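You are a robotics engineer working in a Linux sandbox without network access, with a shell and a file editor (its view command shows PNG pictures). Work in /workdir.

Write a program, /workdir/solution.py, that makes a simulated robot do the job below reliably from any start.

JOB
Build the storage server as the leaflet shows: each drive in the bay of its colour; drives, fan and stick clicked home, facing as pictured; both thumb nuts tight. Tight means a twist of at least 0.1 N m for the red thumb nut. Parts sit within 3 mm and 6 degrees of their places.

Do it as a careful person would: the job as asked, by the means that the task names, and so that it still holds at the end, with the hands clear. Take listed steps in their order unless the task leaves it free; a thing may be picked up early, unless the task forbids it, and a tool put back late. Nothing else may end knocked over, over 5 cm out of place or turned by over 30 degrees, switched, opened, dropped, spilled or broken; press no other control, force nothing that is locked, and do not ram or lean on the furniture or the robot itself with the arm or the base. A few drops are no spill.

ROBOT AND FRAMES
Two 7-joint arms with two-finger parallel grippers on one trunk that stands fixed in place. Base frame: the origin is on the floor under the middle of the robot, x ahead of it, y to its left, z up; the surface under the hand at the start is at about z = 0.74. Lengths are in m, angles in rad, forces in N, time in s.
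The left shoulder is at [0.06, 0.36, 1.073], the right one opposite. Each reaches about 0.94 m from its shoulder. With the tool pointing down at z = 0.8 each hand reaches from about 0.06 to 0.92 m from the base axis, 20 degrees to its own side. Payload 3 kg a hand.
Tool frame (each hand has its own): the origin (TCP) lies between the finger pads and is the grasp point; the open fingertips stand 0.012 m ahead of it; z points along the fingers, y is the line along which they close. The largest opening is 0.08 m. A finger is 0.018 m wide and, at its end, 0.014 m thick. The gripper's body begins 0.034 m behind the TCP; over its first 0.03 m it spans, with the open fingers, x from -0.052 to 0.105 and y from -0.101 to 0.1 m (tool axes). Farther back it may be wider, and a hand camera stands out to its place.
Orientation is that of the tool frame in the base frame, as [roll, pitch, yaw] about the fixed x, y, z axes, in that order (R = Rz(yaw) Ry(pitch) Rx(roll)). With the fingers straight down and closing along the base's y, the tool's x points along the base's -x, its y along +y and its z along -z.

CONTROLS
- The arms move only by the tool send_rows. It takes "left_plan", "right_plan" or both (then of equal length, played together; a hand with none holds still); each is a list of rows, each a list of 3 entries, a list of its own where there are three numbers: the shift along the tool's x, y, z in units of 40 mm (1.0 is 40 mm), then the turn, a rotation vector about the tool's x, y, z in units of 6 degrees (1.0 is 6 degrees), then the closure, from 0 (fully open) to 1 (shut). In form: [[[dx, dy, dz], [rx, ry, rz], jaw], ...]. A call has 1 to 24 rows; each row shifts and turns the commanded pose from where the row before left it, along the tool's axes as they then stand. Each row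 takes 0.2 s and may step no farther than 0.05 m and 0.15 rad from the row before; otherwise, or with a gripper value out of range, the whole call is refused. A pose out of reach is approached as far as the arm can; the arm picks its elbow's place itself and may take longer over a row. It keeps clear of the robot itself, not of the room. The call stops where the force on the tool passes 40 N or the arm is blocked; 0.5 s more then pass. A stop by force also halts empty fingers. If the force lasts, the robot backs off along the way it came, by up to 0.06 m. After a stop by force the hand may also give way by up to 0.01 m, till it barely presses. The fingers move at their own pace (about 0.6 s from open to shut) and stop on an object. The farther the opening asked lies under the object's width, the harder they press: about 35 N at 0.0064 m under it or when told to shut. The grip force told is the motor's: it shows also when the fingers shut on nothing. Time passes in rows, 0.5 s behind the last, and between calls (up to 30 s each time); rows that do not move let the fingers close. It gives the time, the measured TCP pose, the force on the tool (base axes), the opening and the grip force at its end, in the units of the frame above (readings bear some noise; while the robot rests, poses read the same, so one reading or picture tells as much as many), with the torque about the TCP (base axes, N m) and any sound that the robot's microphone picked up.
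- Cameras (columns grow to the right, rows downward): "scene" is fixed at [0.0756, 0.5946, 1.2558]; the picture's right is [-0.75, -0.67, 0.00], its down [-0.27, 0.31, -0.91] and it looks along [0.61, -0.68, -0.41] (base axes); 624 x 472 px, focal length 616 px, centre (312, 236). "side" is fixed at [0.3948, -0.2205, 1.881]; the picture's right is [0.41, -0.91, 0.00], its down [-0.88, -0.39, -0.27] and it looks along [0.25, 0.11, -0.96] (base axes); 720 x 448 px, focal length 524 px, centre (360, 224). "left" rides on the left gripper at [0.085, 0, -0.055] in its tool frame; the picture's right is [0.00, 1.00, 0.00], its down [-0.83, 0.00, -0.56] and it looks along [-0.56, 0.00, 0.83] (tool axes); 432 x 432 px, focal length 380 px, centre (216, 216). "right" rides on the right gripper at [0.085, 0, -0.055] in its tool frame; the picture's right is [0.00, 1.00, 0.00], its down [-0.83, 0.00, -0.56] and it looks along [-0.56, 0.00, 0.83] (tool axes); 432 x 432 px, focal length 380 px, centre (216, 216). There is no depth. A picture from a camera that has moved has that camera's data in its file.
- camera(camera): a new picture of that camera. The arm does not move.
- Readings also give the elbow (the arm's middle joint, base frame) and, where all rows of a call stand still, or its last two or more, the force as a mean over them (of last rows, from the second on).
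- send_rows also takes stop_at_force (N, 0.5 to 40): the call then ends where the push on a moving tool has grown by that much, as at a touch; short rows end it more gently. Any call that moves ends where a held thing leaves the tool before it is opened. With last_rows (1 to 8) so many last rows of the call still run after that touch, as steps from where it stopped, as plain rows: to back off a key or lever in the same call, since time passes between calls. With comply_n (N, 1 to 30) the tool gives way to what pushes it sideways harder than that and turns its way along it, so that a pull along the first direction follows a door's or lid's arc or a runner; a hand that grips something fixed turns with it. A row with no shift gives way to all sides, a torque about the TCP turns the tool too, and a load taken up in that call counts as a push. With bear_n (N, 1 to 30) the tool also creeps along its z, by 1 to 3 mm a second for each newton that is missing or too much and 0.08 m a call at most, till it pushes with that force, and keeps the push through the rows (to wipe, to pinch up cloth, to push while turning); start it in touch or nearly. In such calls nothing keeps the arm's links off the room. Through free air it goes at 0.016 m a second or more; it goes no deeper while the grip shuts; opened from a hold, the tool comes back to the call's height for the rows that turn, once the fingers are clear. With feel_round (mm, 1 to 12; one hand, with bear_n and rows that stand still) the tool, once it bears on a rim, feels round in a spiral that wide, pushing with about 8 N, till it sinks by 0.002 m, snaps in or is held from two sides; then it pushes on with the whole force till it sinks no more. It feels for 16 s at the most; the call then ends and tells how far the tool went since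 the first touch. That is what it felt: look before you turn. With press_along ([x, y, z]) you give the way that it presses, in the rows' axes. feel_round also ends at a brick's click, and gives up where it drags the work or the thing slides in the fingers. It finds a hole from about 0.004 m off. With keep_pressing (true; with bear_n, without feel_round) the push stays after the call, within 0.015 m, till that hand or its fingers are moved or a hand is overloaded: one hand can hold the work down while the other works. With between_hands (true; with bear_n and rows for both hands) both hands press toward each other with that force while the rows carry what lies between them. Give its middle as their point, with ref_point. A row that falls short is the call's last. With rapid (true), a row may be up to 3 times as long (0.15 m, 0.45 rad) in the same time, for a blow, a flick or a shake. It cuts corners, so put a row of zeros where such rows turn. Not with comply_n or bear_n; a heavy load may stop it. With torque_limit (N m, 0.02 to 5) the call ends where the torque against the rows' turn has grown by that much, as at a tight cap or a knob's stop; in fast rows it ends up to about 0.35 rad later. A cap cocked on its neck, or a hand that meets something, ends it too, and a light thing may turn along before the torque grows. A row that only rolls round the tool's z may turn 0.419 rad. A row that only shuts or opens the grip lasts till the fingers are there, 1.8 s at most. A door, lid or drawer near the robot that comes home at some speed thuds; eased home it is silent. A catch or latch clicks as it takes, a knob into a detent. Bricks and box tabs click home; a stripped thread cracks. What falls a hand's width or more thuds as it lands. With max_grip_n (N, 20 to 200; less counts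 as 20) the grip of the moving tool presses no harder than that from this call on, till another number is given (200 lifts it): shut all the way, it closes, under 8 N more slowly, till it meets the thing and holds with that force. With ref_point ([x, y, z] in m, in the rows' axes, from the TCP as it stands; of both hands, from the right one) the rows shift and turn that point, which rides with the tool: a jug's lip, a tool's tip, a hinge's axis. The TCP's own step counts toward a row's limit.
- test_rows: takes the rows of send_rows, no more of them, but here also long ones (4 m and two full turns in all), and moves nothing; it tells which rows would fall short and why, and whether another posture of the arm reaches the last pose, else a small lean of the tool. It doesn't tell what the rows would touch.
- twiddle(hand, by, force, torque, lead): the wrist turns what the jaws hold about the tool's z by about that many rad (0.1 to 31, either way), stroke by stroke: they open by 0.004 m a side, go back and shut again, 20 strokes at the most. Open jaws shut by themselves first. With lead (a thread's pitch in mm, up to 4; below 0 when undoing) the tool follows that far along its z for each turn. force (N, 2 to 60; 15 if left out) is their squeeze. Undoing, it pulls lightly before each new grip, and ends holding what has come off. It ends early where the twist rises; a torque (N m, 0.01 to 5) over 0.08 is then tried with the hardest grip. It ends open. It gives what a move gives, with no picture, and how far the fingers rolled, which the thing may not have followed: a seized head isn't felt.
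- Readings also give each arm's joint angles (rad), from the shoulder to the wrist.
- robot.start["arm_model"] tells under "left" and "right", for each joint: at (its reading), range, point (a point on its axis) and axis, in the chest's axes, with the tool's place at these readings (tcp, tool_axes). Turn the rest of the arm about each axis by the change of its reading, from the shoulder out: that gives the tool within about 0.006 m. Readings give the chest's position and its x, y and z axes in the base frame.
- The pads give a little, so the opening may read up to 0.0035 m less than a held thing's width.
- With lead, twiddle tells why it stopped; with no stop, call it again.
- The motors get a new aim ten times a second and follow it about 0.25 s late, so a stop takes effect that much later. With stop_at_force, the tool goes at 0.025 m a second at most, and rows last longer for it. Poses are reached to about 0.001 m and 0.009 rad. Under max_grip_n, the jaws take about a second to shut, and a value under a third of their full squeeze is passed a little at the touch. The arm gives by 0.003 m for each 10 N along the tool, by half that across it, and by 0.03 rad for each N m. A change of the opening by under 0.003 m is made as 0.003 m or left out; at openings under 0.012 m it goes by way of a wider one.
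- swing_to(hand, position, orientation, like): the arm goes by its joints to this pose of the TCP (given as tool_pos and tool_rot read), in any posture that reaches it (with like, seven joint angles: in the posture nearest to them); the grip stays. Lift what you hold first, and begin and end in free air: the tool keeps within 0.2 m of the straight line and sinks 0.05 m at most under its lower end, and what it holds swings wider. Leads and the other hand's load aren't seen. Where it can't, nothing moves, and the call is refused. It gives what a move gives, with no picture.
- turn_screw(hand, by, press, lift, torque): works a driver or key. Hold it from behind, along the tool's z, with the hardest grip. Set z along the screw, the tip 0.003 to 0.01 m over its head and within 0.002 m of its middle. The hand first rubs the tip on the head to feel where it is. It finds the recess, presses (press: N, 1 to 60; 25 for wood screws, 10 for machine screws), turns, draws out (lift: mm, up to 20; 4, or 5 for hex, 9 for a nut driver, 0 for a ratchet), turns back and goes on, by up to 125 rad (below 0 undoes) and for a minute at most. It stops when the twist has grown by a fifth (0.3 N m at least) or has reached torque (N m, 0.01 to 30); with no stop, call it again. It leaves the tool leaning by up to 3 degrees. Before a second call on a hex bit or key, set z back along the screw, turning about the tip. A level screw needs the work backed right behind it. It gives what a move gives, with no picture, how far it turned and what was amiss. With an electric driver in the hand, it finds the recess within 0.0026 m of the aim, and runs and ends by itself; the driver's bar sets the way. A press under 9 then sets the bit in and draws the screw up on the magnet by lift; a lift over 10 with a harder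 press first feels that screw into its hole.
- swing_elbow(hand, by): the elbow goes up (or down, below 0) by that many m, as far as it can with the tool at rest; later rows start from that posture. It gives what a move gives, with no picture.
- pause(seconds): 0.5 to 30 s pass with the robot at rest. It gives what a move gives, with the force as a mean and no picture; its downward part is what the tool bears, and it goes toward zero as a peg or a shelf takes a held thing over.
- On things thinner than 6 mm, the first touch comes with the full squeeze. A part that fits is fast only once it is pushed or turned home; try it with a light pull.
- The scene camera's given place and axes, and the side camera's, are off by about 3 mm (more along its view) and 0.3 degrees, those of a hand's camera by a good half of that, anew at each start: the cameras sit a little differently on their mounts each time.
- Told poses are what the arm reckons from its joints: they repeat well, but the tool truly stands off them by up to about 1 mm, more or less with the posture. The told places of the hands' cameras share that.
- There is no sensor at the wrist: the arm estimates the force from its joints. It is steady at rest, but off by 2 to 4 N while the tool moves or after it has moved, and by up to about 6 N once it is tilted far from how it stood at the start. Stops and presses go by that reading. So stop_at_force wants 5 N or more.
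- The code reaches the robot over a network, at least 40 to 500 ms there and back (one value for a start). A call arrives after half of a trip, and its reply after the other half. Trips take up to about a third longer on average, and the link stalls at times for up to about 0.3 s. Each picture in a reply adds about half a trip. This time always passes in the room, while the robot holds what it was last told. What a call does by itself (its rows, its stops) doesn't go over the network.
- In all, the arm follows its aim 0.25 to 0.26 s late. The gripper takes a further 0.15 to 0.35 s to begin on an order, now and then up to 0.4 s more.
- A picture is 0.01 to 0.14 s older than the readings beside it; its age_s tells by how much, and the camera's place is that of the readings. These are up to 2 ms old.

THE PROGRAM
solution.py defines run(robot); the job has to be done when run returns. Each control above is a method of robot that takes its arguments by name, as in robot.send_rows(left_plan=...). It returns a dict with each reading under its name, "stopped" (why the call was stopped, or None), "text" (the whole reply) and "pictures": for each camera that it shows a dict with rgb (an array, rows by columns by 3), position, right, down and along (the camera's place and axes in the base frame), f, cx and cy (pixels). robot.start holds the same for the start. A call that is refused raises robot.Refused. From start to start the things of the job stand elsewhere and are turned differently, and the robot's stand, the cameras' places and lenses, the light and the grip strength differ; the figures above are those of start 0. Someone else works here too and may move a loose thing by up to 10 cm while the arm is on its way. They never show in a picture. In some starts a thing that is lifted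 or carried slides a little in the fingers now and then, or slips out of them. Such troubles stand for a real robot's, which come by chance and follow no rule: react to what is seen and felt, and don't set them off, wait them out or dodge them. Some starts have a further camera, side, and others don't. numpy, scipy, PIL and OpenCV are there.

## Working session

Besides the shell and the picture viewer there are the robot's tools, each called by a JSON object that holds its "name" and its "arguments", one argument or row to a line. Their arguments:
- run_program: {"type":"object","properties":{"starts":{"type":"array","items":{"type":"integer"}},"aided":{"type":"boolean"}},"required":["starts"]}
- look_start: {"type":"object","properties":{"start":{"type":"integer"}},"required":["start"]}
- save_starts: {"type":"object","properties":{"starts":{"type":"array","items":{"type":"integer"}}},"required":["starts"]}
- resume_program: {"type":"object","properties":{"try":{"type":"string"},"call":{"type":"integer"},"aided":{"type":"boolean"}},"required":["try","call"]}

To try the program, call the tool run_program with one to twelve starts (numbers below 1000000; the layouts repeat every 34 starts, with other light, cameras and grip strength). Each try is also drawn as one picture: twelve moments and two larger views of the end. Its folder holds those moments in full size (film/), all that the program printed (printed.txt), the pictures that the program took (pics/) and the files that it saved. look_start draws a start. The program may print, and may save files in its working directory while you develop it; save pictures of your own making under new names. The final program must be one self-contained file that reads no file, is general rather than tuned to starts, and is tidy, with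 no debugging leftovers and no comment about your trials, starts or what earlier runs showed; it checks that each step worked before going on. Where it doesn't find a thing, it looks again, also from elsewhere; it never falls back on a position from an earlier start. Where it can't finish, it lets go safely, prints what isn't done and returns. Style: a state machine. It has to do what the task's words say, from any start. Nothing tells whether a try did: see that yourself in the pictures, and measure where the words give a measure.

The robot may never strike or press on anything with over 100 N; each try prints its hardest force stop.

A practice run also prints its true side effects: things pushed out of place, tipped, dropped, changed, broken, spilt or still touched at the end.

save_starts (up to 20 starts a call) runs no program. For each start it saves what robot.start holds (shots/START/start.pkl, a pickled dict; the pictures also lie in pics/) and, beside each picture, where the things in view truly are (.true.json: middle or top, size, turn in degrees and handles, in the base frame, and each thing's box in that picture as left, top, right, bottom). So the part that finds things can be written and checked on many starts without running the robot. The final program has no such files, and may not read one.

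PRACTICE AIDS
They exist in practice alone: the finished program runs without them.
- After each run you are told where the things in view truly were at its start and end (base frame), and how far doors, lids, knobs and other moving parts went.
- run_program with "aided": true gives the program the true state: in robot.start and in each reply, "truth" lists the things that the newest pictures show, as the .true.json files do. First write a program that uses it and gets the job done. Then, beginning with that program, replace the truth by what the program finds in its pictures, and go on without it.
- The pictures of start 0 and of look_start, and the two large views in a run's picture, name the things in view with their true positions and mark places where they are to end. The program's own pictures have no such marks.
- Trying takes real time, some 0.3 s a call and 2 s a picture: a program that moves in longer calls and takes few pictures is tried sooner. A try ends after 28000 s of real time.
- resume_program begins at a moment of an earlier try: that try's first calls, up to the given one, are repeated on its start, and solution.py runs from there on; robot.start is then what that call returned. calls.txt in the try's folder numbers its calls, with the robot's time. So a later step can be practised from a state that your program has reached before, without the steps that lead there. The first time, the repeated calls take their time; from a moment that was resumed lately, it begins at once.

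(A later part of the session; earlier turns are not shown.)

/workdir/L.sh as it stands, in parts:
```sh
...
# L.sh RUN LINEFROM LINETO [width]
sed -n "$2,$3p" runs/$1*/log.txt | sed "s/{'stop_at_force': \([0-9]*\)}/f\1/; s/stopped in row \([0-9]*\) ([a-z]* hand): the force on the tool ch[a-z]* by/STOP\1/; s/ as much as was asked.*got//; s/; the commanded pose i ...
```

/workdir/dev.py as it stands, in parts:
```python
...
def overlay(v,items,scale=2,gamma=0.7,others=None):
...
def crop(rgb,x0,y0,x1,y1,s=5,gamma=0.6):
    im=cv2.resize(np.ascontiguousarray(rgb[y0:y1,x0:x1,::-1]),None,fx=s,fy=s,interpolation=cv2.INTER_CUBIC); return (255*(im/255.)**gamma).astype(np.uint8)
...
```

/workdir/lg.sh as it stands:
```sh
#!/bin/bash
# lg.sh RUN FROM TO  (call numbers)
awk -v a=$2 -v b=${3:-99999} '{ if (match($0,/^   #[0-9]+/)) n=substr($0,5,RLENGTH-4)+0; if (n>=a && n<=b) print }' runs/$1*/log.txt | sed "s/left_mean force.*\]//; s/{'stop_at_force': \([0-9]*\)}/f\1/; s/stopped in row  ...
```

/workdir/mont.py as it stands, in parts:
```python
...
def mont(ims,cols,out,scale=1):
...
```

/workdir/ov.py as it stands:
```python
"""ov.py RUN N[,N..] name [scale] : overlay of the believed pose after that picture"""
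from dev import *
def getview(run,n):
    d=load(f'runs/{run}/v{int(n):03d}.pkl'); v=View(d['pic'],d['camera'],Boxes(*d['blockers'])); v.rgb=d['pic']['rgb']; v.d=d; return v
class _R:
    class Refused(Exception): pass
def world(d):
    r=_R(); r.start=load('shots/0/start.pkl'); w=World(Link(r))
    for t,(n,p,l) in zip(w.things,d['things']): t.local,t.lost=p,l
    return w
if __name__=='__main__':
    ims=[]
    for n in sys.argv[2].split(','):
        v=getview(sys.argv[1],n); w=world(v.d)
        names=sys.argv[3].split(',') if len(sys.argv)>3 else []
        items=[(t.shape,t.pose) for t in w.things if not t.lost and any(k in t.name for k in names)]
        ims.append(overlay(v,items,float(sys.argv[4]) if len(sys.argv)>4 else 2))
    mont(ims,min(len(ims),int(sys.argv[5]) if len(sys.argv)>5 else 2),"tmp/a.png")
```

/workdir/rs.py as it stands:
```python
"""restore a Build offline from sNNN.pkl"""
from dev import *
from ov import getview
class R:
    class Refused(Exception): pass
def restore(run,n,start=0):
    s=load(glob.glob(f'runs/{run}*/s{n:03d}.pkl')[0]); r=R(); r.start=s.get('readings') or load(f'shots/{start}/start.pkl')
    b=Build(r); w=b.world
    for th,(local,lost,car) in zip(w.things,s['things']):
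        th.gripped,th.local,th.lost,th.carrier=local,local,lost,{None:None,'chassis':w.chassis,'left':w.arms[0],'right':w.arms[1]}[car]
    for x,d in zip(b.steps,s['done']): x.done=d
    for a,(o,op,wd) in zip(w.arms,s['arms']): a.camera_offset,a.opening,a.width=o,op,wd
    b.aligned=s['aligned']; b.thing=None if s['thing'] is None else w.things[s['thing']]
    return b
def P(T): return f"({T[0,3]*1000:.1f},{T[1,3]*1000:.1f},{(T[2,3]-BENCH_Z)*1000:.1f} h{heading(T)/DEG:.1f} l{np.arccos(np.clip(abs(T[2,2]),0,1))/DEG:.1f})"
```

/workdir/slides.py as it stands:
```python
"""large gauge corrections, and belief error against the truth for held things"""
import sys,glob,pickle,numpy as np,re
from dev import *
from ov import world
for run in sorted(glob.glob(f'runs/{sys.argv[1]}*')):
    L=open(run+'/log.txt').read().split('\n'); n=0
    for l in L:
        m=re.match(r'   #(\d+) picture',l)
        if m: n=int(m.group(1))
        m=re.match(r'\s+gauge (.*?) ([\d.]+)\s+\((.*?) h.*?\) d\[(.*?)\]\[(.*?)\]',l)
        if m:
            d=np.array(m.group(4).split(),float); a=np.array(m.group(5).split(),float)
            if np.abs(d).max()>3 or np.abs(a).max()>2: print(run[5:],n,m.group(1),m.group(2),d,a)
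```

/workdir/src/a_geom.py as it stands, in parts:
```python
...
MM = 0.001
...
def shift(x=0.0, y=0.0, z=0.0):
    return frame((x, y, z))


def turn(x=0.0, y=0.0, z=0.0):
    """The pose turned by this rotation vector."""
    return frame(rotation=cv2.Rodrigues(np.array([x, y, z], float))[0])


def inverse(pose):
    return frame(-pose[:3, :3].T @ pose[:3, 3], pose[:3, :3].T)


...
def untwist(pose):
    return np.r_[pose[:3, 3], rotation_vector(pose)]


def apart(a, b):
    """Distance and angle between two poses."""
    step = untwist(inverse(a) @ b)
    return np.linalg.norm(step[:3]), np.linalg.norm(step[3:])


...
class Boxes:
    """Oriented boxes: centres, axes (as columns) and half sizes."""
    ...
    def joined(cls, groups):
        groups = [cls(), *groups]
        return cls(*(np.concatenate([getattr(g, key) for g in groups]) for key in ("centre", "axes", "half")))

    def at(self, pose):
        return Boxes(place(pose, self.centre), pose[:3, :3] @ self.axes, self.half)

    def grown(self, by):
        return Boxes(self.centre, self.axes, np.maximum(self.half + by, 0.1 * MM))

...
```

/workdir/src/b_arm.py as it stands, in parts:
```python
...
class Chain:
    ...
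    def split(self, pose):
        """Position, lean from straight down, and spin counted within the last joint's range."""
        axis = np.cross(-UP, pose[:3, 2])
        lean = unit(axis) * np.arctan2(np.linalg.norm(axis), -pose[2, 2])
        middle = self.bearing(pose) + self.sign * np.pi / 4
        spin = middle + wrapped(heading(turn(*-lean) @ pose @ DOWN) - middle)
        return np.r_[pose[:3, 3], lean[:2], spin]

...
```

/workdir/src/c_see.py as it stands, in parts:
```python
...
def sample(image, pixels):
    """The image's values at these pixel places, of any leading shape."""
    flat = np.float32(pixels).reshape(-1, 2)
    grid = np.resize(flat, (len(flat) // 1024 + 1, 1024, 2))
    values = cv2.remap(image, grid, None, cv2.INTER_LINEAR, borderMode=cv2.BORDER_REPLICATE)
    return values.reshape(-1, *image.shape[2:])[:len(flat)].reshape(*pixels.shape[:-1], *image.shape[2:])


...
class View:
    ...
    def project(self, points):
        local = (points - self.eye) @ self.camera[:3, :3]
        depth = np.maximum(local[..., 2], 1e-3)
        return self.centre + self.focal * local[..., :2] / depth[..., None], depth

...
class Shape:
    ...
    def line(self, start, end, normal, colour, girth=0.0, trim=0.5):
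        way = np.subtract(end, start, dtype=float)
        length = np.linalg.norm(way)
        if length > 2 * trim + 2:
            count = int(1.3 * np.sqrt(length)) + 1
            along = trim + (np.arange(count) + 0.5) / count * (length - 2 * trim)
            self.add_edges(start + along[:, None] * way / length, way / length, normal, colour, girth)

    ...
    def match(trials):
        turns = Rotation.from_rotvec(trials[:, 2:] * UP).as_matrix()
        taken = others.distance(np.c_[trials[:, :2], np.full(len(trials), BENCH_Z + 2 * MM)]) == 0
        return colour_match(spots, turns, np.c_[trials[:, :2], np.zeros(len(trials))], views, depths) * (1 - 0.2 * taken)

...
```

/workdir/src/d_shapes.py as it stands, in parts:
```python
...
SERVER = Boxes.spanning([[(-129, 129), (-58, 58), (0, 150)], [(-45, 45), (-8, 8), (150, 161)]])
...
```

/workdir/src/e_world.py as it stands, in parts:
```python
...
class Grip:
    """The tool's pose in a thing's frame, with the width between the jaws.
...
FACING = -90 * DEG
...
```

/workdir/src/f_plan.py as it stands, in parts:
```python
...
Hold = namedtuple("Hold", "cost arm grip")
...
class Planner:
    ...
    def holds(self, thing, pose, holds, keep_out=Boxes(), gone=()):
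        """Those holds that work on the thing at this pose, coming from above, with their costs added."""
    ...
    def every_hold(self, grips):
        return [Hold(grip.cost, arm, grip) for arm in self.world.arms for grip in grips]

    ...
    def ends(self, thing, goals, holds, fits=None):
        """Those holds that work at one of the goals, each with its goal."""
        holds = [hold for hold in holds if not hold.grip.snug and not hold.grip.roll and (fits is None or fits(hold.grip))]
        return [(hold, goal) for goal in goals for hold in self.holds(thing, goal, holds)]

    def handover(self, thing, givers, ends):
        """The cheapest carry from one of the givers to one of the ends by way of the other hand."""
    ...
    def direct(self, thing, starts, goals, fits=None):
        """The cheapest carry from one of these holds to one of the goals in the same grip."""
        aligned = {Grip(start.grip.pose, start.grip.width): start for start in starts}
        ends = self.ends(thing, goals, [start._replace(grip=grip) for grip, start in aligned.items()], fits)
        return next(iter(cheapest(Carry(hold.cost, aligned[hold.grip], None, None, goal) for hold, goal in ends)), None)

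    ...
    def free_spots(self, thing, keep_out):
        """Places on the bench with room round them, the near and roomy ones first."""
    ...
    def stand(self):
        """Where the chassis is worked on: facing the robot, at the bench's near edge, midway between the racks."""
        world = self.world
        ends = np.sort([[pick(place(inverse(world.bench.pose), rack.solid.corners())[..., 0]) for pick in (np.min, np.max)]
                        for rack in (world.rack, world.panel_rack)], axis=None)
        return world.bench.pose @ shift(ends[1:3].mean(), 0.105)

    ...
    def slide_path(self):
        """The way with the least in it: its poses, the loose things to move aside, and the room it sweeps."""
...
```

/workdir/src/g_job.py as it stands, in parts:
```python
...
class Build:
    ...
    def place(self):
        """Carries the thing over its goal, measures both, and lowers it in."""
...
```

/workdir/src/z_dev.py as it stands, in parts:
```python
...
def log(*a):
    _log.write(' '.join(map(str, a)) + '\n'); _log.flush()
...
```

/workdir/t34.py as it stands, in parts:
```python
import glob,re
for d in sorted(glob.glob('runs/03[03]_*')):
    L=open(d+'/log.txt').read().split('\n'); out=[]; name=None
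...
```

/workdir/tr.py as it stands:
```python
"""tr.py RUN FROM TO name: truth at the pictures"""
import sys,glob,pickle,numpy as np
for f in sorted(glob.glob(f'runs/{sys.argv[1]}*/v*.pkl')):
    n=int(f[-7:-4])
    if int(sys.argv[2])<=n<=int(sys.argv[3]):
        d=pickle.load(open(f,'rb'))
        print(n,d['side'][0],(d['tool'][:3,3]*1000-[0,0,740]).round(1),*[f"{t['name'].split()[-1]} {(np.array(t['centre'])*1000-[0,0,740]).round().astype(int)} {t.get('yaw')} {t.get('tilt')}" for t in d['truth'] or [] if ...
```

```bash
cd /workdir && for s in 73 84 85 71 96; do echo == $s; awk '/^SLIDE/{p=1} /^CHOOSE/{p=0} p' runs/033_start$s/log.txt | sed "s/stopped in row \([0-9]*\) ([a-z]* hand): the force on the tool passed its limit at/LIM\1/; s/(the readings.*//; s/  */ /g; s/\[ /[/g" | grep -E "gap7[0-9]\.[0-9]/[1-9][0-9]|locate|LIM" | cut -c1-130 | head -16; done
```

```text
== 73
 locate chassis True [0.67] (767.8,-110.9,-0.1 h-90.3 l0.1) d[0.4 -0.3 -0.3][-0.1 0. -0. ] 0.2s
 locate chassis True [0.58] (767.8,-110.8,-0.4 h-90.2 l0.1) d[-0.1 -0.1 -0.2][0. -0. 0.1] 0.2s
 #32 t106 r 2 p[767.1 -94.7 57. ] F[-8.1 -0.4 5. ] gap76.9/42 
 #33 t107 r 5 p[775.1 -102.3 55.8] F[0.7 -3. 1.6] gap76.9/42 LIM5 40 N 
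 locate chassis True [0.67] (774.7,-116.5,-0.6 h-90.2 l0.3) d[-1.4 -0.3 1.1][0. -0.3 -0.1] 0.4s
TROUBLE the chassis stuck: LIM5 40 N 
 locate chassis True [0.67] (774.4,-116.5,-0.8 h-90.2 l0.2) d[-0. -0.3 -0.1][-0. -0.1 -0. ] 0.3s
 locate chassis True [0.57] (774.5,-116.8,-0.2 h-90.2 l0.1) d[0.3 0.1 0.5][0. -0.1 0. ] 0.3s
 #42 t124 r 2 p[774.2 -100.9 57.5] F[3. 0.5 1.4] gap76.9/42 
 #43 t125 r 4 p[782.7 -110.2 56.1] F[-5.9 6.1 2.3] gap76.9/42 
 locate chassis True [0.67] (783.4,-126.3,-0.1 h-90.3 l0.1) d[0.1 0.8 1.5][-0. 0. -0.2] 0.3s
== 84
 locate chassis True [0.68] (778.4,-79.1,0.6 h59.0 l0.1) d[-0.7 -1.1 2.1][-0. 0. -0.] 0.6s
 locate chassis True [0.6] (778.5,-78.8,0.6 h59.0 l0.1) d[0.3 0. -0. ][-0.1 -0. 0. ] 0.5s
 #32 t110 r 2 p[786.3 -64.8 58.3] F[-0.1 0.1 1.3] gap77.0/30 
 #33 t115 r 24 p[772.6 -81.5 56.8] F[3.3 -3.6 0.8] gap79.8/31 
 #34 t118 r 24 p[770.1 -89.1 56.7] F[-0.5 0.9 2. ] gap79.8/31 LIM13 40 N 
 locate chassis True [0.27, 0.67] (754.9,-84.7,0.7 h-17.9 l0.1) d[1. -5.1 1.7][-0.2 -0. 17. ] 0.7s
TROUBLE the chassis stuck: LIM13 40 N 
 locate chassis True [0.68] (755.1,-84.3,0.6 h-18.0 l0.1) d[0.1 0.4 -0.1][-0. 0. -0.1] 0.3s
 locate chassis True [0.56] (755.0,-84.2,0.5 h-17.9 l0.1) d[-0.1 0.1 -0.1][0. 0. 0.1] 0.3s
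 #44 t143 r 2 p[739.5 -79.3 58.4] F[0.9 -0.2 0.3] gap77.0/31 
 #45 t149 r 24 p[754. -64.1 56.9] F[2.4 -1.4 0.5] gap79.8/31 
 #46 t153 r 14 p[666.8 -65.1 57.3] F[2.6 -1.7 0.6] gap79.8/31 
 locate chassis True [0.31, 0.67] (671.6,-80.7,0.2 h-72.8 l0.0) d[-0.5 4.6 0.8][-0.1 -0.3 16.6] 0.6s
 locate chassis True [0.68] (671.5,-80.6,0.5 h-72.8 l0.1) d[-0.1 -0.1 0.4][-0. -0. -0.] 0.2s
 locate chassis True [0.59] (671.5,-80.5,0.6 h-72.8 l0.0) d[-0.1 -0. 0.1][0. 0.1 0.1] 0.3s
 #55 t171 r 2 p[666.3 -65.4 58. ] F[-0.6 0. 2.8] gap77.0/31 
== 85
 locate chassis True [0.71] (749.6,-187.7,-0.7 h171.2 l0.1) d[0.9 1.1 -2.1][0. -0.1 -0.2] 0.2s
 locate chassis True [0.6] (750.1,-187.6,0.3 h171.2 l0.1) d[-0.5 -0.2 1. ][0. 0. -0.] 0.2s
 #56 t175 r 2 p[765.9 -189.8 57.9] F[-0.4 -1.7 -0.8] gap76.9/36 
 #57 t180 r 24 p[760.3 -175.4 56.2] F[-6.2 -1.3 -1.5] gap79.8/36 LIM22 40 N 
 locate chassis True [0.32, 0.72] (746.5,-183.9,-0.1 h-151.8 l0.0) d[-0.1 -3.8 1.4][0.1 -0. -17.2] 0.6s
TROUBLE the chassis stuck: LIM22 40 N 
 locate chassis True [0.71] (746.5,-183.9,0.2 h-151.8 l0.1) d[-0. 0. 0.2][0.1 -0. 0. ] 0.2s
 locate chassis True [0.59] (746.6,-183.6,0.2 h-151.8 l0.1) d[-0.2 -0.3 0. ][-0.1 0. -0. ] 0.2s
 #66 t196 r 2 p[760.5 -175.7 58. ] F[0.4 -0.3 -0.6] gap76.8/36 
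 #67 t202 r 24 p[757.7 -178.4 56.2] F[-2.5 -1.8 -3.3] gap79.9/36 
 #68 t205 r 12 p[669.9 -163.5 56.2] F[3.3 -0.8 -2.3] gap79.8/36 
 locate chassis True [0.37, 0.7] (665.3,-180.8,0.2 h-104.6 l0.0) d[1.2 -4.6 1.8][0.1 0.2 -14.8] 0.7s
 locate chassis True [0.69] (665.3,-181.0,0.0 h-104.6 l0.0) d[0.2 0.1 -0.2][-0. -0. -0.] 0.2s
 locate chassis True [0.59] (665.0,-180.7,0.3 h-104.6 l0.1) d[-0.2 -0.3 0.3][0. -0. 0.] 0.5s
 #77 t221 r 2 p[668.8 -164.7 58. ] F[-1.9 -0.5 -1.1] gap76.9/36 
 #78 t223 r 6 p[667. -162.7 56.2] F[-2.1 0.2 -1. ] gap78.7/36 
== 71
 locate chassis True [0.72] (696.5,-69.4,1.4 h-91.7 l0.0) d[-1.5 1.9 -1.9][-0. 0. 0.1] 0.3s
 locate chassis True [0.65] (696.6,-69.2,1.6 h-91.7 l0.1) d[-0.2 0.1 0.1][0. 0.1 0. ] 0.2s
 #68 t182 r 2 p[696.9 -53.5 58.3] F[-2.1 -1.6 2.5] gap76.9/39 
 #69 t185 r 11 p[620. -65.1 57.6] F[10. -1.2 -0.3] gap76.9/39 
 locate chassis True [0.7] (618.3,-78.6,1.2 h-89.5 l0.1) d[-2.1 -1.8 0.4][-0. -0.1 0.3] 0.3s
== 96
 locate chassis True [0.73] (615.0,17.2,-0.5 h89.5 l0.1) d[1.1 -0.9 1. ][-0. 0. -0.1] 0.3s
 locate chassis True [0.64] (614.8,17.6,-0.4 h89.4 l0.1) d[0.4 0.2 0.1][-0. 0.1 -0. ] 0.2s
 #71 t214 l 2 p[614. 1.1 59.4] F[1.6 -0.9 -0.4] gap77.0/44 
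 #72 t219 l 24 p[629.1 8.6 59.6] F[0.5 -3.8 -0.7] gap79.8/44 
 #73 t225 l 24 p[626.4 26.9 62.5] F[0.6 0. 4.6] gap79.8/44 
 #74 t228 l 15 p[617.3 33.3 62.7] F[-1.2 -2.4 6.4] gap79.8/44 
 locate chassis True [0.33, 0.67] (612.0,19.3,-0.5 h-106.7 l0.2) d[-2.5 -4.7 -3.4][-0.2 0.1 -14.2] 0.9s
 locate chassis True [0.75] (612.7,18.0,-0.3 h-106.6 l0.1) d[1. 1. 0.1][0.1 -0.1 0.1] 0.3s
 locate chassis True [0.66] (612.5,18.2,-0.5 h-106.6 l0.2) d[-0.1 -0.3 -0.1][0.1 -0.1 -0. ] 0.2s
 #84 t253 l 2 p[607.5 2.7 57.2] F[-0.5 0.5 0.6] gap77.0/44 
 #85 t255 l 7 p[616.3 1.5 55.6] F[-1.2 -1.1 -0.6] gap78.7/44 
 locate chassis True [0.75] (618.7,17.8,-0.8 h-96.3 l0.2) d[-0.1 2.3 1.3][0.1 0.1 -5.7] 0.3s
 locate chassis True [0.75] (618.8,17.6,-0.5 h-96.3 l0.2) d[0.1 0.1 0.3][-0. 0. 0.] 0.2s
 locate chassis True [0.68] (618.6,17.8,-0.5 h-96.3 l0.2) d[-0.2 -0.3 -0. ][0. -0. -0.] 0.2s
 #94 t270 l 2 p[616.4 1.5 57.8] F[-1.2 0.8 -0.5] gap77.0/44 
 #95 t272 l 4 p[615.8 2.2 57.2] F[2.3 -0.5 0. ] gap77.4/44 
```

```bash
cd /workdir && ls runs/033_start93/s0[0-4]*; cat > t35.py <<'E'
from rs import *
import sys
n=int(sorted(glob.glob('runs/033_start93/s03*.pkl'))[0][-7:-4])
b=restore('033_start93',n,25); w=b.world; pl=b.planner
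path,blockers,swept=pl.slide_path(); ko=Boxes.joined([SERVER.at(pl.stand()),swept])
print([t.name for t in blockers], P(pl.stand()))
th=w.fan; arm=th.carrier
starts=[Hold(0.0, arm, Grip(inverse(th.local), arm.width))]; every=pl.every_hold(th.grips)
print(untwist(inverse(th.local)))
for spot in itertools.islice(pl.free_spots(th,ko),24):
    o=[]
    for yaw in FACING+np.arange(4)*np.pi/2:
        pose=shift(*spot[:2])@turn(z=yaw)@th.upright
        e=pl.ends(th,[pose],every)
        o.append(f"{int(bool(pl.direct(th,starts,[pose])))}{len(e):2d}{int(bool(pl.handover(th,starts,e)))}{len(pl.holds(th,pose,every,ko.grown(0.02))):2d}")
    print(spot.round(2),o)
E
python t35.py
```

```text
runs/033_start93/s013.pkl
runs/033_start93/s034.pkl
['thumb nut', 'thumb nut'] (667.2,-78.4,0.0 h-90.0 l0.0)
[-0.   -0.    0.07  2.22  2.22  0.  ]
[0.63 0.35 0.74] ['014014', '017017', '014014', '017017']
[0.69 0.35 0.74] ['014014', '017017', '014014', '017017']
[0.75 0.35 0.74] ['020020', '020020', '020020', '020020']
[0.81 0.35 0.74] ['014014', '020020', '014014', '020020']
[0.87 0.35 0.74] ['0 80 8', '0 00 0', '0 80 8', '0 00 0']
[0.91 0.21 0.74] ['0 20 2', '0 00 0', '0 20 2', '0 00 0']
[0.89 0.15 0.74] ['0 20 2', '0 00 0', '0 20 2', '0 00 0']
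[0.91 0.27 0.74] ['0 20 2', '0 00 0', '0 20 2', '0 00 0']
```

```bash
cd /workdir && python tr.py 033_start83 222 240 panel | head -5; python held.py 033 3.2; python - <<'E'
from rs import *
from ov import world
ims=[]
for run,n in (('033_start83',230),):
    v=getview(run,n); w=world(v.d)
    p=min(w.panels,key=lambda p:apart(p.pose,v.d['tool'])[0])
    ims+=[overlay(v,[(p.shape,p.pose)],2),overlay(v,[],2,1.0)]
mont(ims,2,'tmp/a.png')
E
```

```text
223 r [ 632.6 -491.4  189.2] panel [ 586 -420   55] -90.0 1 panel [ 634 -420   55] -90.0 1
225 r [ 636.1 -494.   140.2] panel [ 586 -420   55] -90.0 1 panel [ 634 -420   55] -90.0 1
230 r [ 663.9 -199.2  270.6] panel [ 586 -420   55] -90.0 1 panel [ 668 -130  213] -94.0 0
234 r [ 664.9 -198.7  271.8] panel [ 586 -420   55] -90.0 1 panel [ 669 -130  213] -94.0 0
237 r [ 664.3 -198.9  271.8] panel [ 586 -420   55] -90.0 1 panel [ 669 -133  209] -94.0 3
033_start71 #117 green drive [3. 1. 1.]; #227 dust filter [-5.  0. -2.]
033_start73 #73 blue drive [12. -0.  0.]; #77 blue drive [14.  0. -0.]; #80 blue drive [14. -1.  0.]; #84 blue drive [14. -0.  0.]; #87 blue drive [14.  0.  0.]; #91 blue drive [14. -0. -0.]; #95 blue drive [14. -1. -0.]; #99 blue drive [14. -0.  0.]; #103 blue drive [14. -0.  0.]; #106 blue drive [16. -1. -0.]; #109 blue drive [15. -0. -0.]; #113 blue drive [14. -1. -0.]; #117 blue drive [16.  0.  0.]
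033_start83 #207 dust filter [3. 1. 3.]; #230 side panel [ 3.  0. 13.]; #234 side panel [ 3.  0. 14.]; #237 side panel [ 6. -1. 18.]; #239 side panel [ 3. -1. 14.]; #245 side panel [ 8.  2. 19.]; #248 side panel [ 8.  0. 19.]; #251 side panel [ 7.  1. 19.]; #255 side panel [ 7. -0. 18.]; #257 side panel [ 7.  1. 19.]; #263 side panel [ 3. -1. 13.]; #267 side panel [ 3. -0. 13.]; #271 side panel [ 6. -0. 16.]; #275 side panel [ 6.  0. 17.]; #279 side panel [ 8. -1. 20.]; #282 side panel [ 8. -1. 19.]; #286 side panel [ 7.  1. 19.]; #290 side panel [ 8. -1. 19.]
033_start84 
033_start85 #196 fan [-4. -0.  5.]; #288 side panel [4. 0. 6.]; #290 side panel [4. 0. 6.]
033_start88 
033_start89 #287 side panel [4. 0. 0.]; #289 side panel [4. 0. 1.]
033_start90 #121 thumb nut [ 6.  0. -6.]
033_start91 
033_start93 
033_start96 
033_start99 
259
```

View /workdir/tmp/a.png

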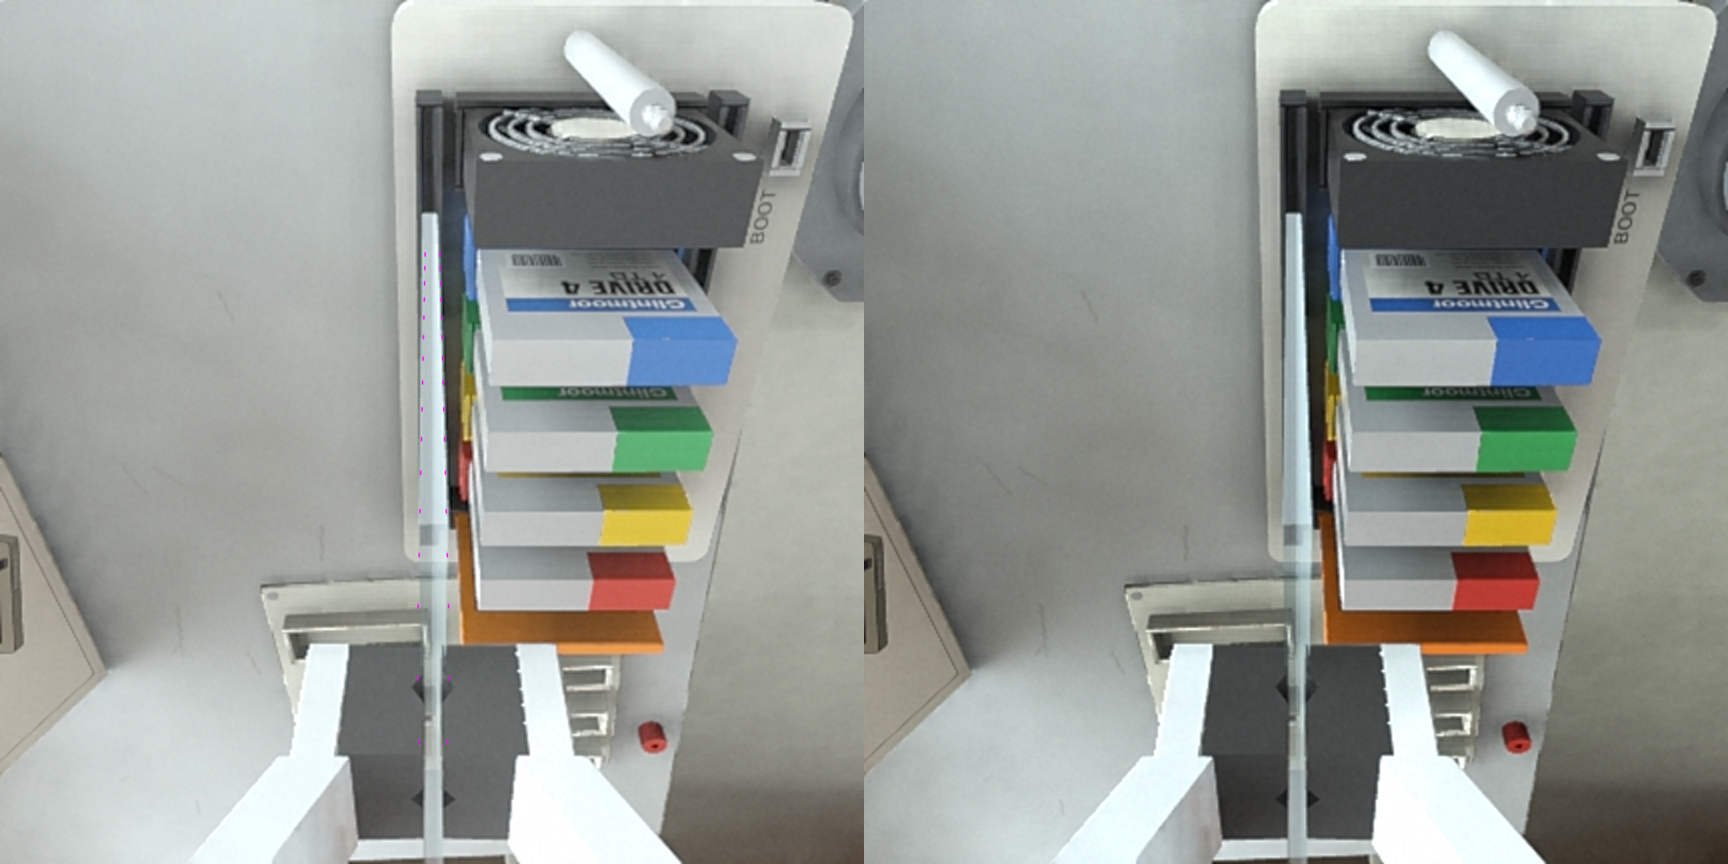

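```bash
cd /workdir && ./lg.sh 033_start73 46 78 150 | grep -v "^ #[0-9]* t[0-9]* [lr] [12][0-9] p"; python tr.py 033_start73 55 78 blue | head; python ov.py 033_start73 57,73 "blue" 1.7 2
```

```text
 locate chassis True [0.67] (783.4,-126.3,-0.1 h-90.3 l0.1) d[0.1 0.8 1.5][-0. 0. -0.2] 0.3s
CHOOSE 
 plan blue drive seat right cost1.52 tool(661.2,158.2,90.4 h-89.6 l14.7) goal(783.2,-174.3,27.9 h-90.3 l0.1) 0.4s
PICK blue drive
 locate blue drive True [0.81] (659.7,158.7,4.1 h-89.8 l0.6) d[-1. -2.4 -0.2][-0.5 1. -0.1] 0.0s
 #49 t137 r 8 f10 p[658.7 158. 130. ] F[1.1 -0.8 2.6] gap79.9/0 
 locate blue drive True [0.86] (660.2,157.8,4.2 h-89.9 l0.6) d[0.9 0.5 0.1][0.2 -0.1 -0.1] 0.0s
 #51 t140 r 6 f10 p[660.1 156.3 89.8] F[0.1 -1.6 2.7] gap79.9/0 
 #52 t141 r 2 p[660.1 156.4 90. ] F[-0.6 -1.4 2.9] gap70.0/34 
PLACE blue drive
 gauge blue drive 0.57 (783.9,-167.0,175.2 h-89.9 l6.3) d[-6.7 -0.7 1.1][-0.6 6. 0. ] 0.0s
 refine chassis 0.68 (783.7,-127.4,-0.8 h-90.2 l0.1) d[1.1 0.3 -0.7][-0. -0.1 0. ] 0.1s
 #56 t154 r 13 f8 p[783.1 -174.3 151.9] F[0.2 -0.8 -0.4] gap70.0/34 
 gauge blue drive 0.58 (782.5,-176.0,66.7 h-90.3 l0.0) d[-0. -0.3 -0. ][-0.2 0.1 0.2] 0.0s
 refine chassis 0.59 (783.1,-126.3,-0.4 h-90.3 l0.1) d[-1.1 -0.6 0.4][0. 0.2 -0. ] 0.1s
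 #58 t157 r 24 f9 p[783.1 -172.4 147.2] F[1.4 -1.4 1.5] gap70.0/34 STOP8
 #59 t174 r 2 {'bear_n': 8, 'feel_round': 5, 'press_along': [0.15833089983631154, 0.0074968086466711825, 0.9873576474698208]} p[781.1 -169.4 132. ] F[
 #60 t179 r 24 f34 p[783. -173.2 116.8] F[-2.4 -1.4 10.4] gap70.0/42 
 #61 t183 r 14 f34 p[783.1 -175. 115.3] F[-10.7 -4.8 33.1] gap70.0/42 heard: snap
 #62 t185 r 2 p[783.7 -176. 115.5] F[1.1 0. 1.8] gap74.1/0 
 #63 t188 r 9 p[782.3 -172.7 168.1] F[0.4 -0.2 0.3] gap74.1/0 
TROUBLE the right hand could not rise: out of reach
RECOVER blue drive
 #64 t189 r 5 p[782.9 -172.2 189. ] F[0.4 -0.1 -0.9] gap74.1/0 
CHOOSE 
 plan blue drive seat right cost0.23 tool(783.2,-176.8,116.3 h-90.1 l0.0) goal(782.9,-174.3,27.5 h-90.3 l0.1) 0.5s
PICK blue drive
 #65 t191 r 2 p[782.9 -177.4 187.6] F[-0.5 0.6 0.4] gap79.9/0 
 locate blue drive True [0.84] (783.7,-174.4,30.0 h-89.8 l0.0) d[-1.6 1.6 -0.3][0.6 -0.2 0.4] 0.0s
 #67 t194 r 5 f10 p[783.9 -174.7 156.1] F[0.1 0.1 2.9] gap79.9/0 
 locate blue drive True [0.72] (785.0,-172.2,29.8 h-90.4 l0.6) d[-2.2 1.2 -0.3][0.9 0.9 -0.6] 0.0s
 #69 t197 r 6 f10 p[783.2 -173.5 115.8] F[0. -0.5 0.4] gap79.9/0 
 #70 t198 r 2 p[783.4 -173.6 115.9] F[1.1 -1. 0. ] gap70.0/34 
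PLACE blue drive
 #72 t204 r 2 p[783.2 -173.2 261.9] F[-0.1 -1. -18.2] gap70.0/42 
 gauge blue drive 0.32 (782.2,-171.4,176.1 h-90.2 l0.0) d[-1.5 -0.3 0. ][-0.2 -0.7 -0.1] 0.1s
 refine chassis 0.05 (783.0,-126.9,0.4 h-89.9 l0.1) d[0.6 -0.1 0.8][-0. -0. 0.4] 0.2s
 #74 t210 r 11 f8 p[783.3 -178.2 160.5] F[1.2 -1.1 -16.4] gap70.0/42 STOP11
TROUBLE the right hand met something on its way down
RECOVER blue drive
CHOOSE 
 plan blue drive seat right cost0.00 tool(782.8,-177.6,259.2 h-90.0 l0.0) goal(783.1,-174.9,28.3 h-89.9 l0.1) 0.0s
PLACE blue drive
 #76 t214 r 2 p[783. -177. 261.6] F[0. -0.4 -18.7] gap70.0/42 
 gauge blue drive 0.31 (783.4,-175.8,175.8 h-90.1 l0.0) d[0.3 0.1 -0. ][0.1 -0.2 -0.1] 0.1s
 refine chassis 0.06 (783.8,-125.7,0.3 h-89.9 l0.1) d[-1.2 0.9 -0.2][0. -0. -0.1] 0.2s
 #78 t220 r 11 f8 p[784.5 -175.9 160.5] F[1.6 -1. -17.5] gap70.0/42 STOP11
TROUBLE the right hand met something on its way down
RECOVER blue drive
55 r [ 784.4 -174.7  259.8] drive [ 784 -173  224] -90.0 0
57 r [ 783.  -174.2  151.7] drive [ 783 -177  116] -91.0 6
66 r [ 783.2 -177.3  187.7] drive [ 784 -174   80] -90.0 0
68 r [ 783.9 -174.4  156.2] drive [ 784 -174   80] -90.0 0
73 r [ 783.5 -173.3  262.2] drive [ 783 -185  226] -90.0 17
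77 r [ 783.2 -177.4  261.9] drive [ 783 -189  226] -90.0 17
```

```bash
cd /workdir && cat > t36.py <<'E'
from rs import *
from ov import world
import re
ims=[]
for run,n,name in (('033_start73',55,'blue drive'),('033_start71',227,'dust filter'),('033_start85',196,'fan'),('033_start90',121,'thumb nut')):
    v=getview(run,n); w=world(v.d)
    p=min((t for t in w.things if t.name==name),key=lambda p:apart(p.pose,v.d['tool'])[0])
    ims+=[overlay(v,[(p.shape,p.pose)],1.8)]
    L=open(f'runs/{run}/log.txt').read().split('\n'); i=[k for k,l in enumerate(L) if l.startswith(f'   #{n} pic')][0]; print(L[i+1])
mont(ims,2,'tmp/a.png')
E
python t36.py
```

```text
      gauge blue drive 0.57  (783.9,-167.0,175.2 h-89.9 l6.3) d[-6.7 -0.7  1.1][-0.6  6.   0. ] 0.0s
      gauge dust filter 0.83  (621.9,5.9,176.4 h-89.2 l2.8) d[-0.1  6.9  1.5][ 3.4 -0.  -0. ] 0.0s
      gauge fan 0.73  (587.0,26.8,263.9 h71.3 l48.7) d[-4.6 -0.2  4.8][-0.1 -0.1  0.3] 0.1s
      gauge thumb nut 0.56  (665.0,-541.4,5.6 h-90.0 l0.0) d[-0.  0.  0.][-0.  0. -0.] 0.0s
```

View /workdir/tmp/a.png

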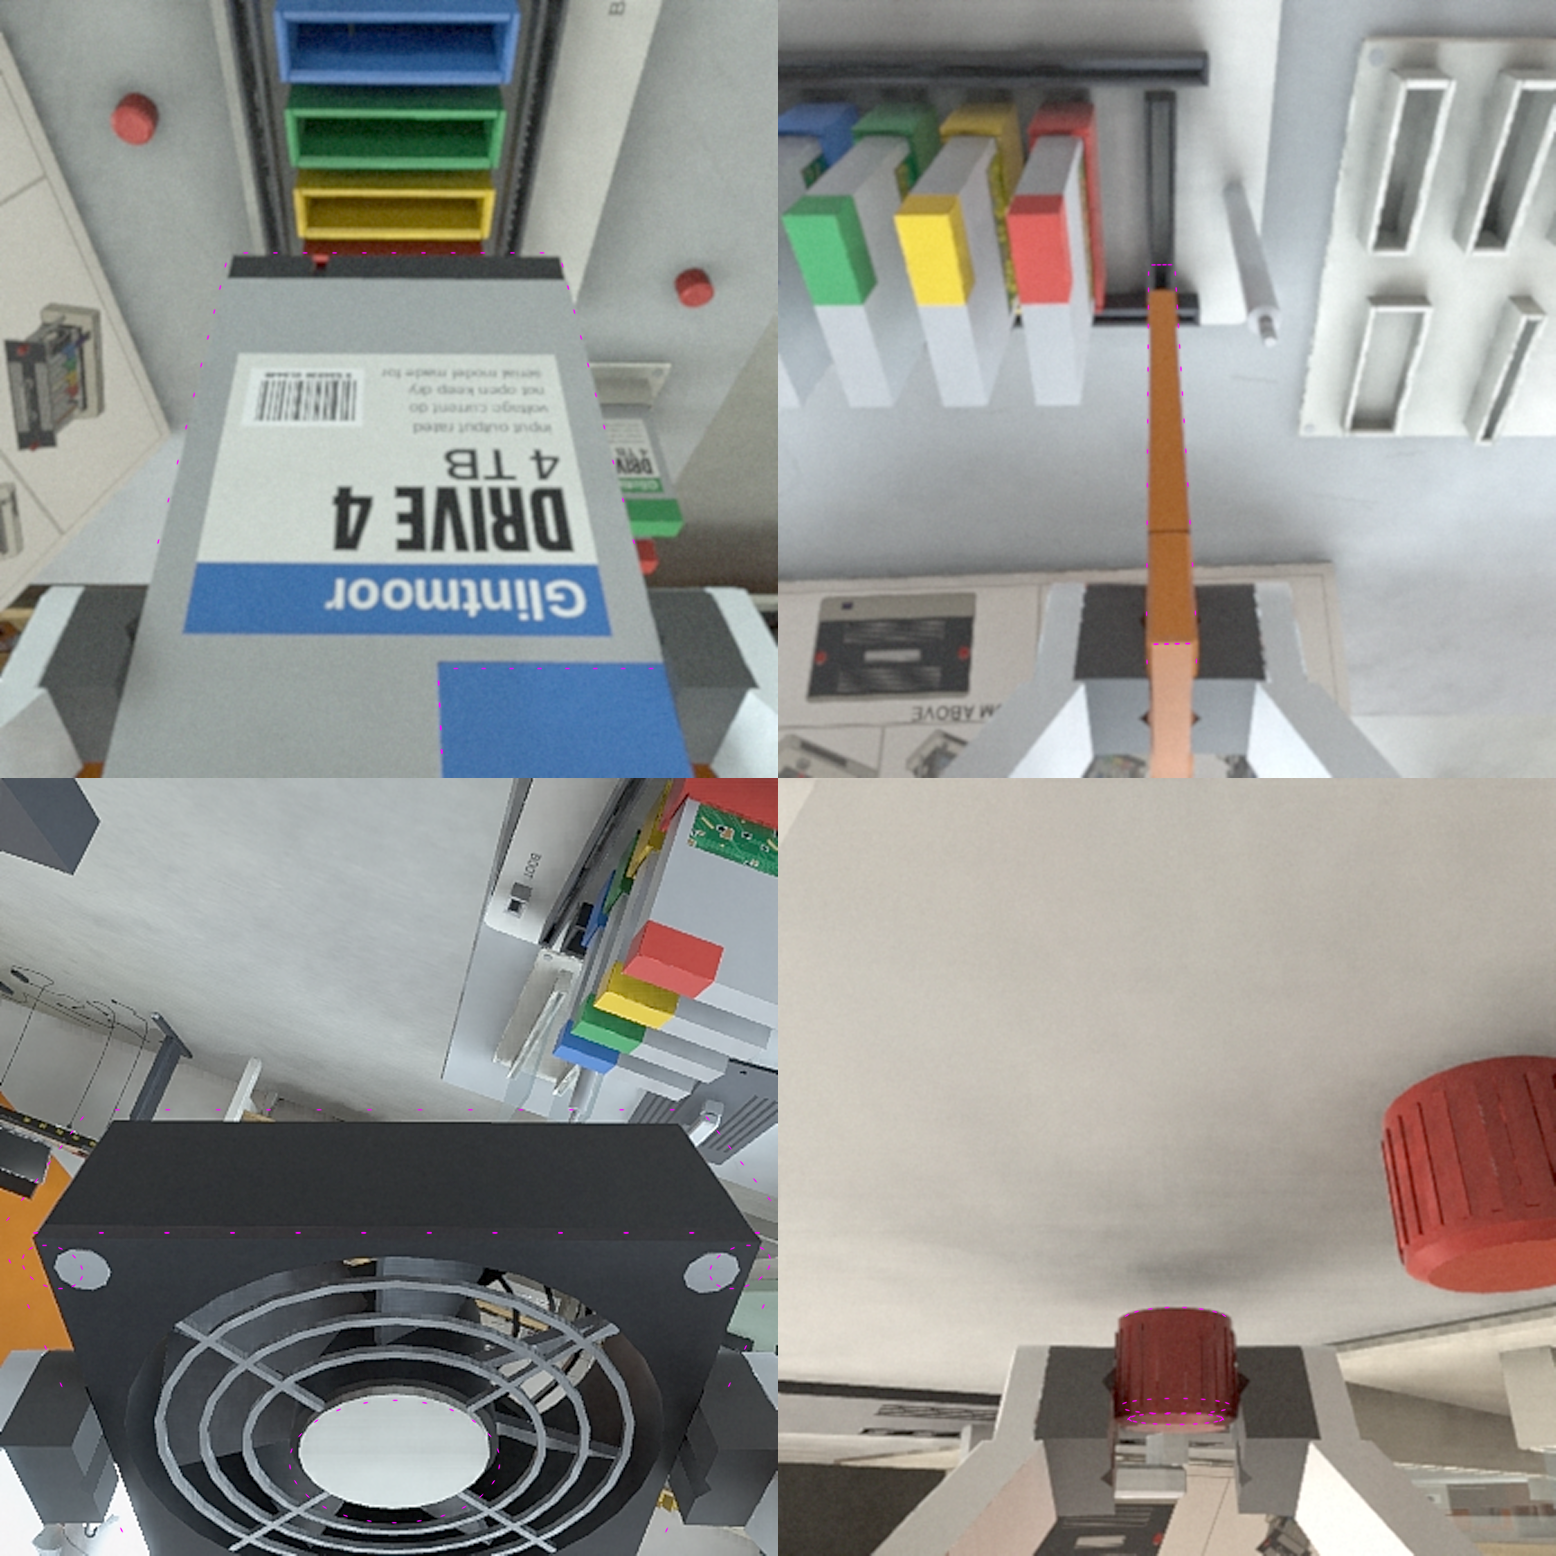

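```bash
cd /workdir && cat > t37.py <<'E'
from rs import *
from ov import world
import re
ims=[];seen={}
for d in sorted(glob.glob('runs/033_*')):
    L=open(d+'/log.txt').read().split('\n')
    for i,l in enumerate(L):
        m=re.match(r'   #(\d+) picture',l)
        if m and 'gauge' in L[i+1] and 'drive' in L[i+1] and ',17' in L[i+1]:
            v=getview(d[5:],int(m.group(1))); w=world(v.d); th=[t for t in w.drives if t.name in L[i+1]][0]
            side=int(np.sign((inverse(th.pose)@v.camera)[0,3]))
            if seen.setdefault(side,0)<3 and d[-2:] in ('71','85','96','99','90') and 'green' in th.name:
                seen[side]+=1
                y,z=np.meshgrid(np.arange(-42,42,0.25),np.arange(102,-6,-0.25))
                px=v.project(place(th.pose,np.stack([np.full(y.shape,7.5*side),y,z],-1)*MM))[0]
                im=sample(np.float32(v.rgb[:,:,::-1]),px).astype(np.uint8).copy()
                for k in range(0,101,10): cv2.line(im,(0,(102-k)*4),(20,(102-k)*4),(255,0,255))
                ims.append(im); print(d,side)
mont(ims,len(ims),'tmp/a.png')
E
python t37.py
```

```text
runs/033_start71 -1
runs/033_start85 1
runs/033_start90 -1
runs/033_start96 -1
runs/033_start99 1
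```

View /workdir/tmp/a.png

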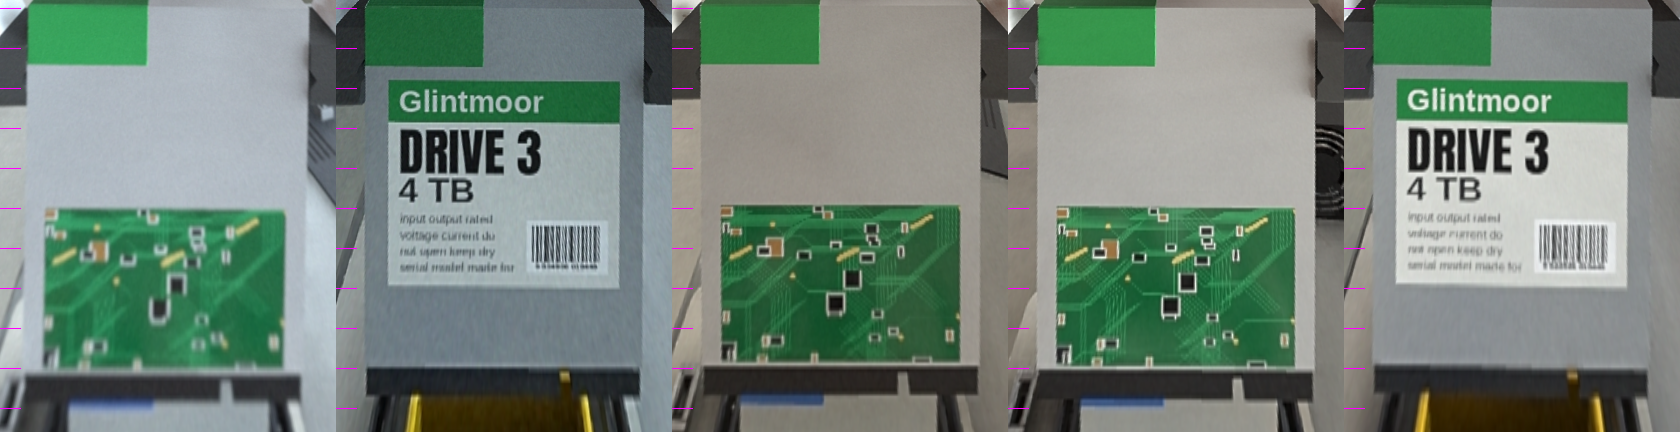

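```bash
cd /workdir && for s in 40 46 58; do grep -B2 "^   #.*left the tool" runs/030_start$s/log.txt | cut -c1-140 | sed 's/  */ /g; s/\[ /[/g'; done; grep -l "left the tool" runs/0[012]*/log.txt runs/0[01]*/printed.txt 2>/dev/null; python slides.py 2>/dev/null | head -20
```

```text
 #167 t439 l 6 {'stop_at_force': 10} p[748.7 294.5 93.9] F[-2.1 0.1 -0.7] gap25.7/0 
 #168 t441 l 2 p[748.7 294.5 93.9] F[-1.9 0.2 -0.7] gap6.0/36 
 #169 t443 l 14 p[748.9 294.9 188.6] F[-1.1 0. -1.6] gap0.0/28 stopped in row 10 (left hand): the held thing left the tool; the command
--
 #329 t1202 l 7 {'stop_at_force': 10} p[709.2 354.8 38.6] F[0.9 -2. 0.1] gap37.7/0 hardest press of base, trunk or arm so far: 34 N
 #330 t1203 l 2 p[709.2 354.9 38.6] F[0.9 -2. 0.1] gap18.0/31 hardest press of base, trunk or arm so far: 34 N
 #331 t1207 l 14 p[709.2 353.8 208.4] F[-1.8 -1.4 -0.3] gap9.5/0 heard: thud | hardest press of base, trunk or arm so far: 34 N | stopped
 #53 t149 l 6 {'stop_at_force': 10} p[610.1 259.1 90.2] F[-0.1 0.2 0.7] gap80.1/0 
 #54 t150 l 2 p[609.9 259.2 90.3] F[-0.7 0.4 0.6] gap70.0/30 
 #55 t153 l 14 p[609.6 258.5 183.8] F[-0.3 1.3 -0.7] gap62.0/0 stopped in row 10 (left hand): the held thing left the tool; the commande
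 #137 t402 l 6 {'stop_at_force': 10} p[701.7 245.9 94. ] F[2.4 -0.4 0.5] gap25.8/0 
 #138 t404 l 2 p[701.5 245.8 93.7] F[2. -0.4 2. ] gap6.0/31 
 #139 t406 l 14 p[701. 245.8 126.2] F[0. -1.2 0.9] gap0.0/24 stopped in row 6 (left hand): the held thing left the tool; the commande
runs/018_start9/log.txt
```

```bash
cd /workdir && cat > t38.py <<'E'
from rs import *
from ov import world
import re
ims=[]
for d in sorted(glob.glob('runs/03[03]_*'))+glob.glob('runs/02[6-9]*'):
    L=open(d+'/log.txt').read().split('\n')
    for i,l in enumerate(L):
        m=re.match(r'   #(\d+) picture',l)
        if m and 'stick' in L[i+1] and ('gauge' in L[i+1] or 'locate' in L[i+1]):
            v=getview(d[5:],int(m.group(1))); w=world(v.d); th=w.stick
            c=(inverse(th.pose)@v.camera)[:3,3]
            if np.linalg.norm(c)<0.19:
                px,_=v.project(place(th.pose,[0,0,0.021])); x,y=map(int,px)
                if 70<x<362 and 80<y<352:
                    im=crop(v.rgb,x-60,y-80,x+60,y+80,2,0.8).copy(); cv2.putText(im,f"{c[1]*1000:.0f}",(5,20),0,0.6,(0,0,255),2); ims.append((c[1],im))
ims.sort(key=lambda a:a[0]); print(len(ims))
sel=[ims[int(k)][1] for k in np.linspace(0,len(ims)-1,12)]
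mont(sel,6,'tmp/a.png')
E
python t38.py
```

```text
20
```

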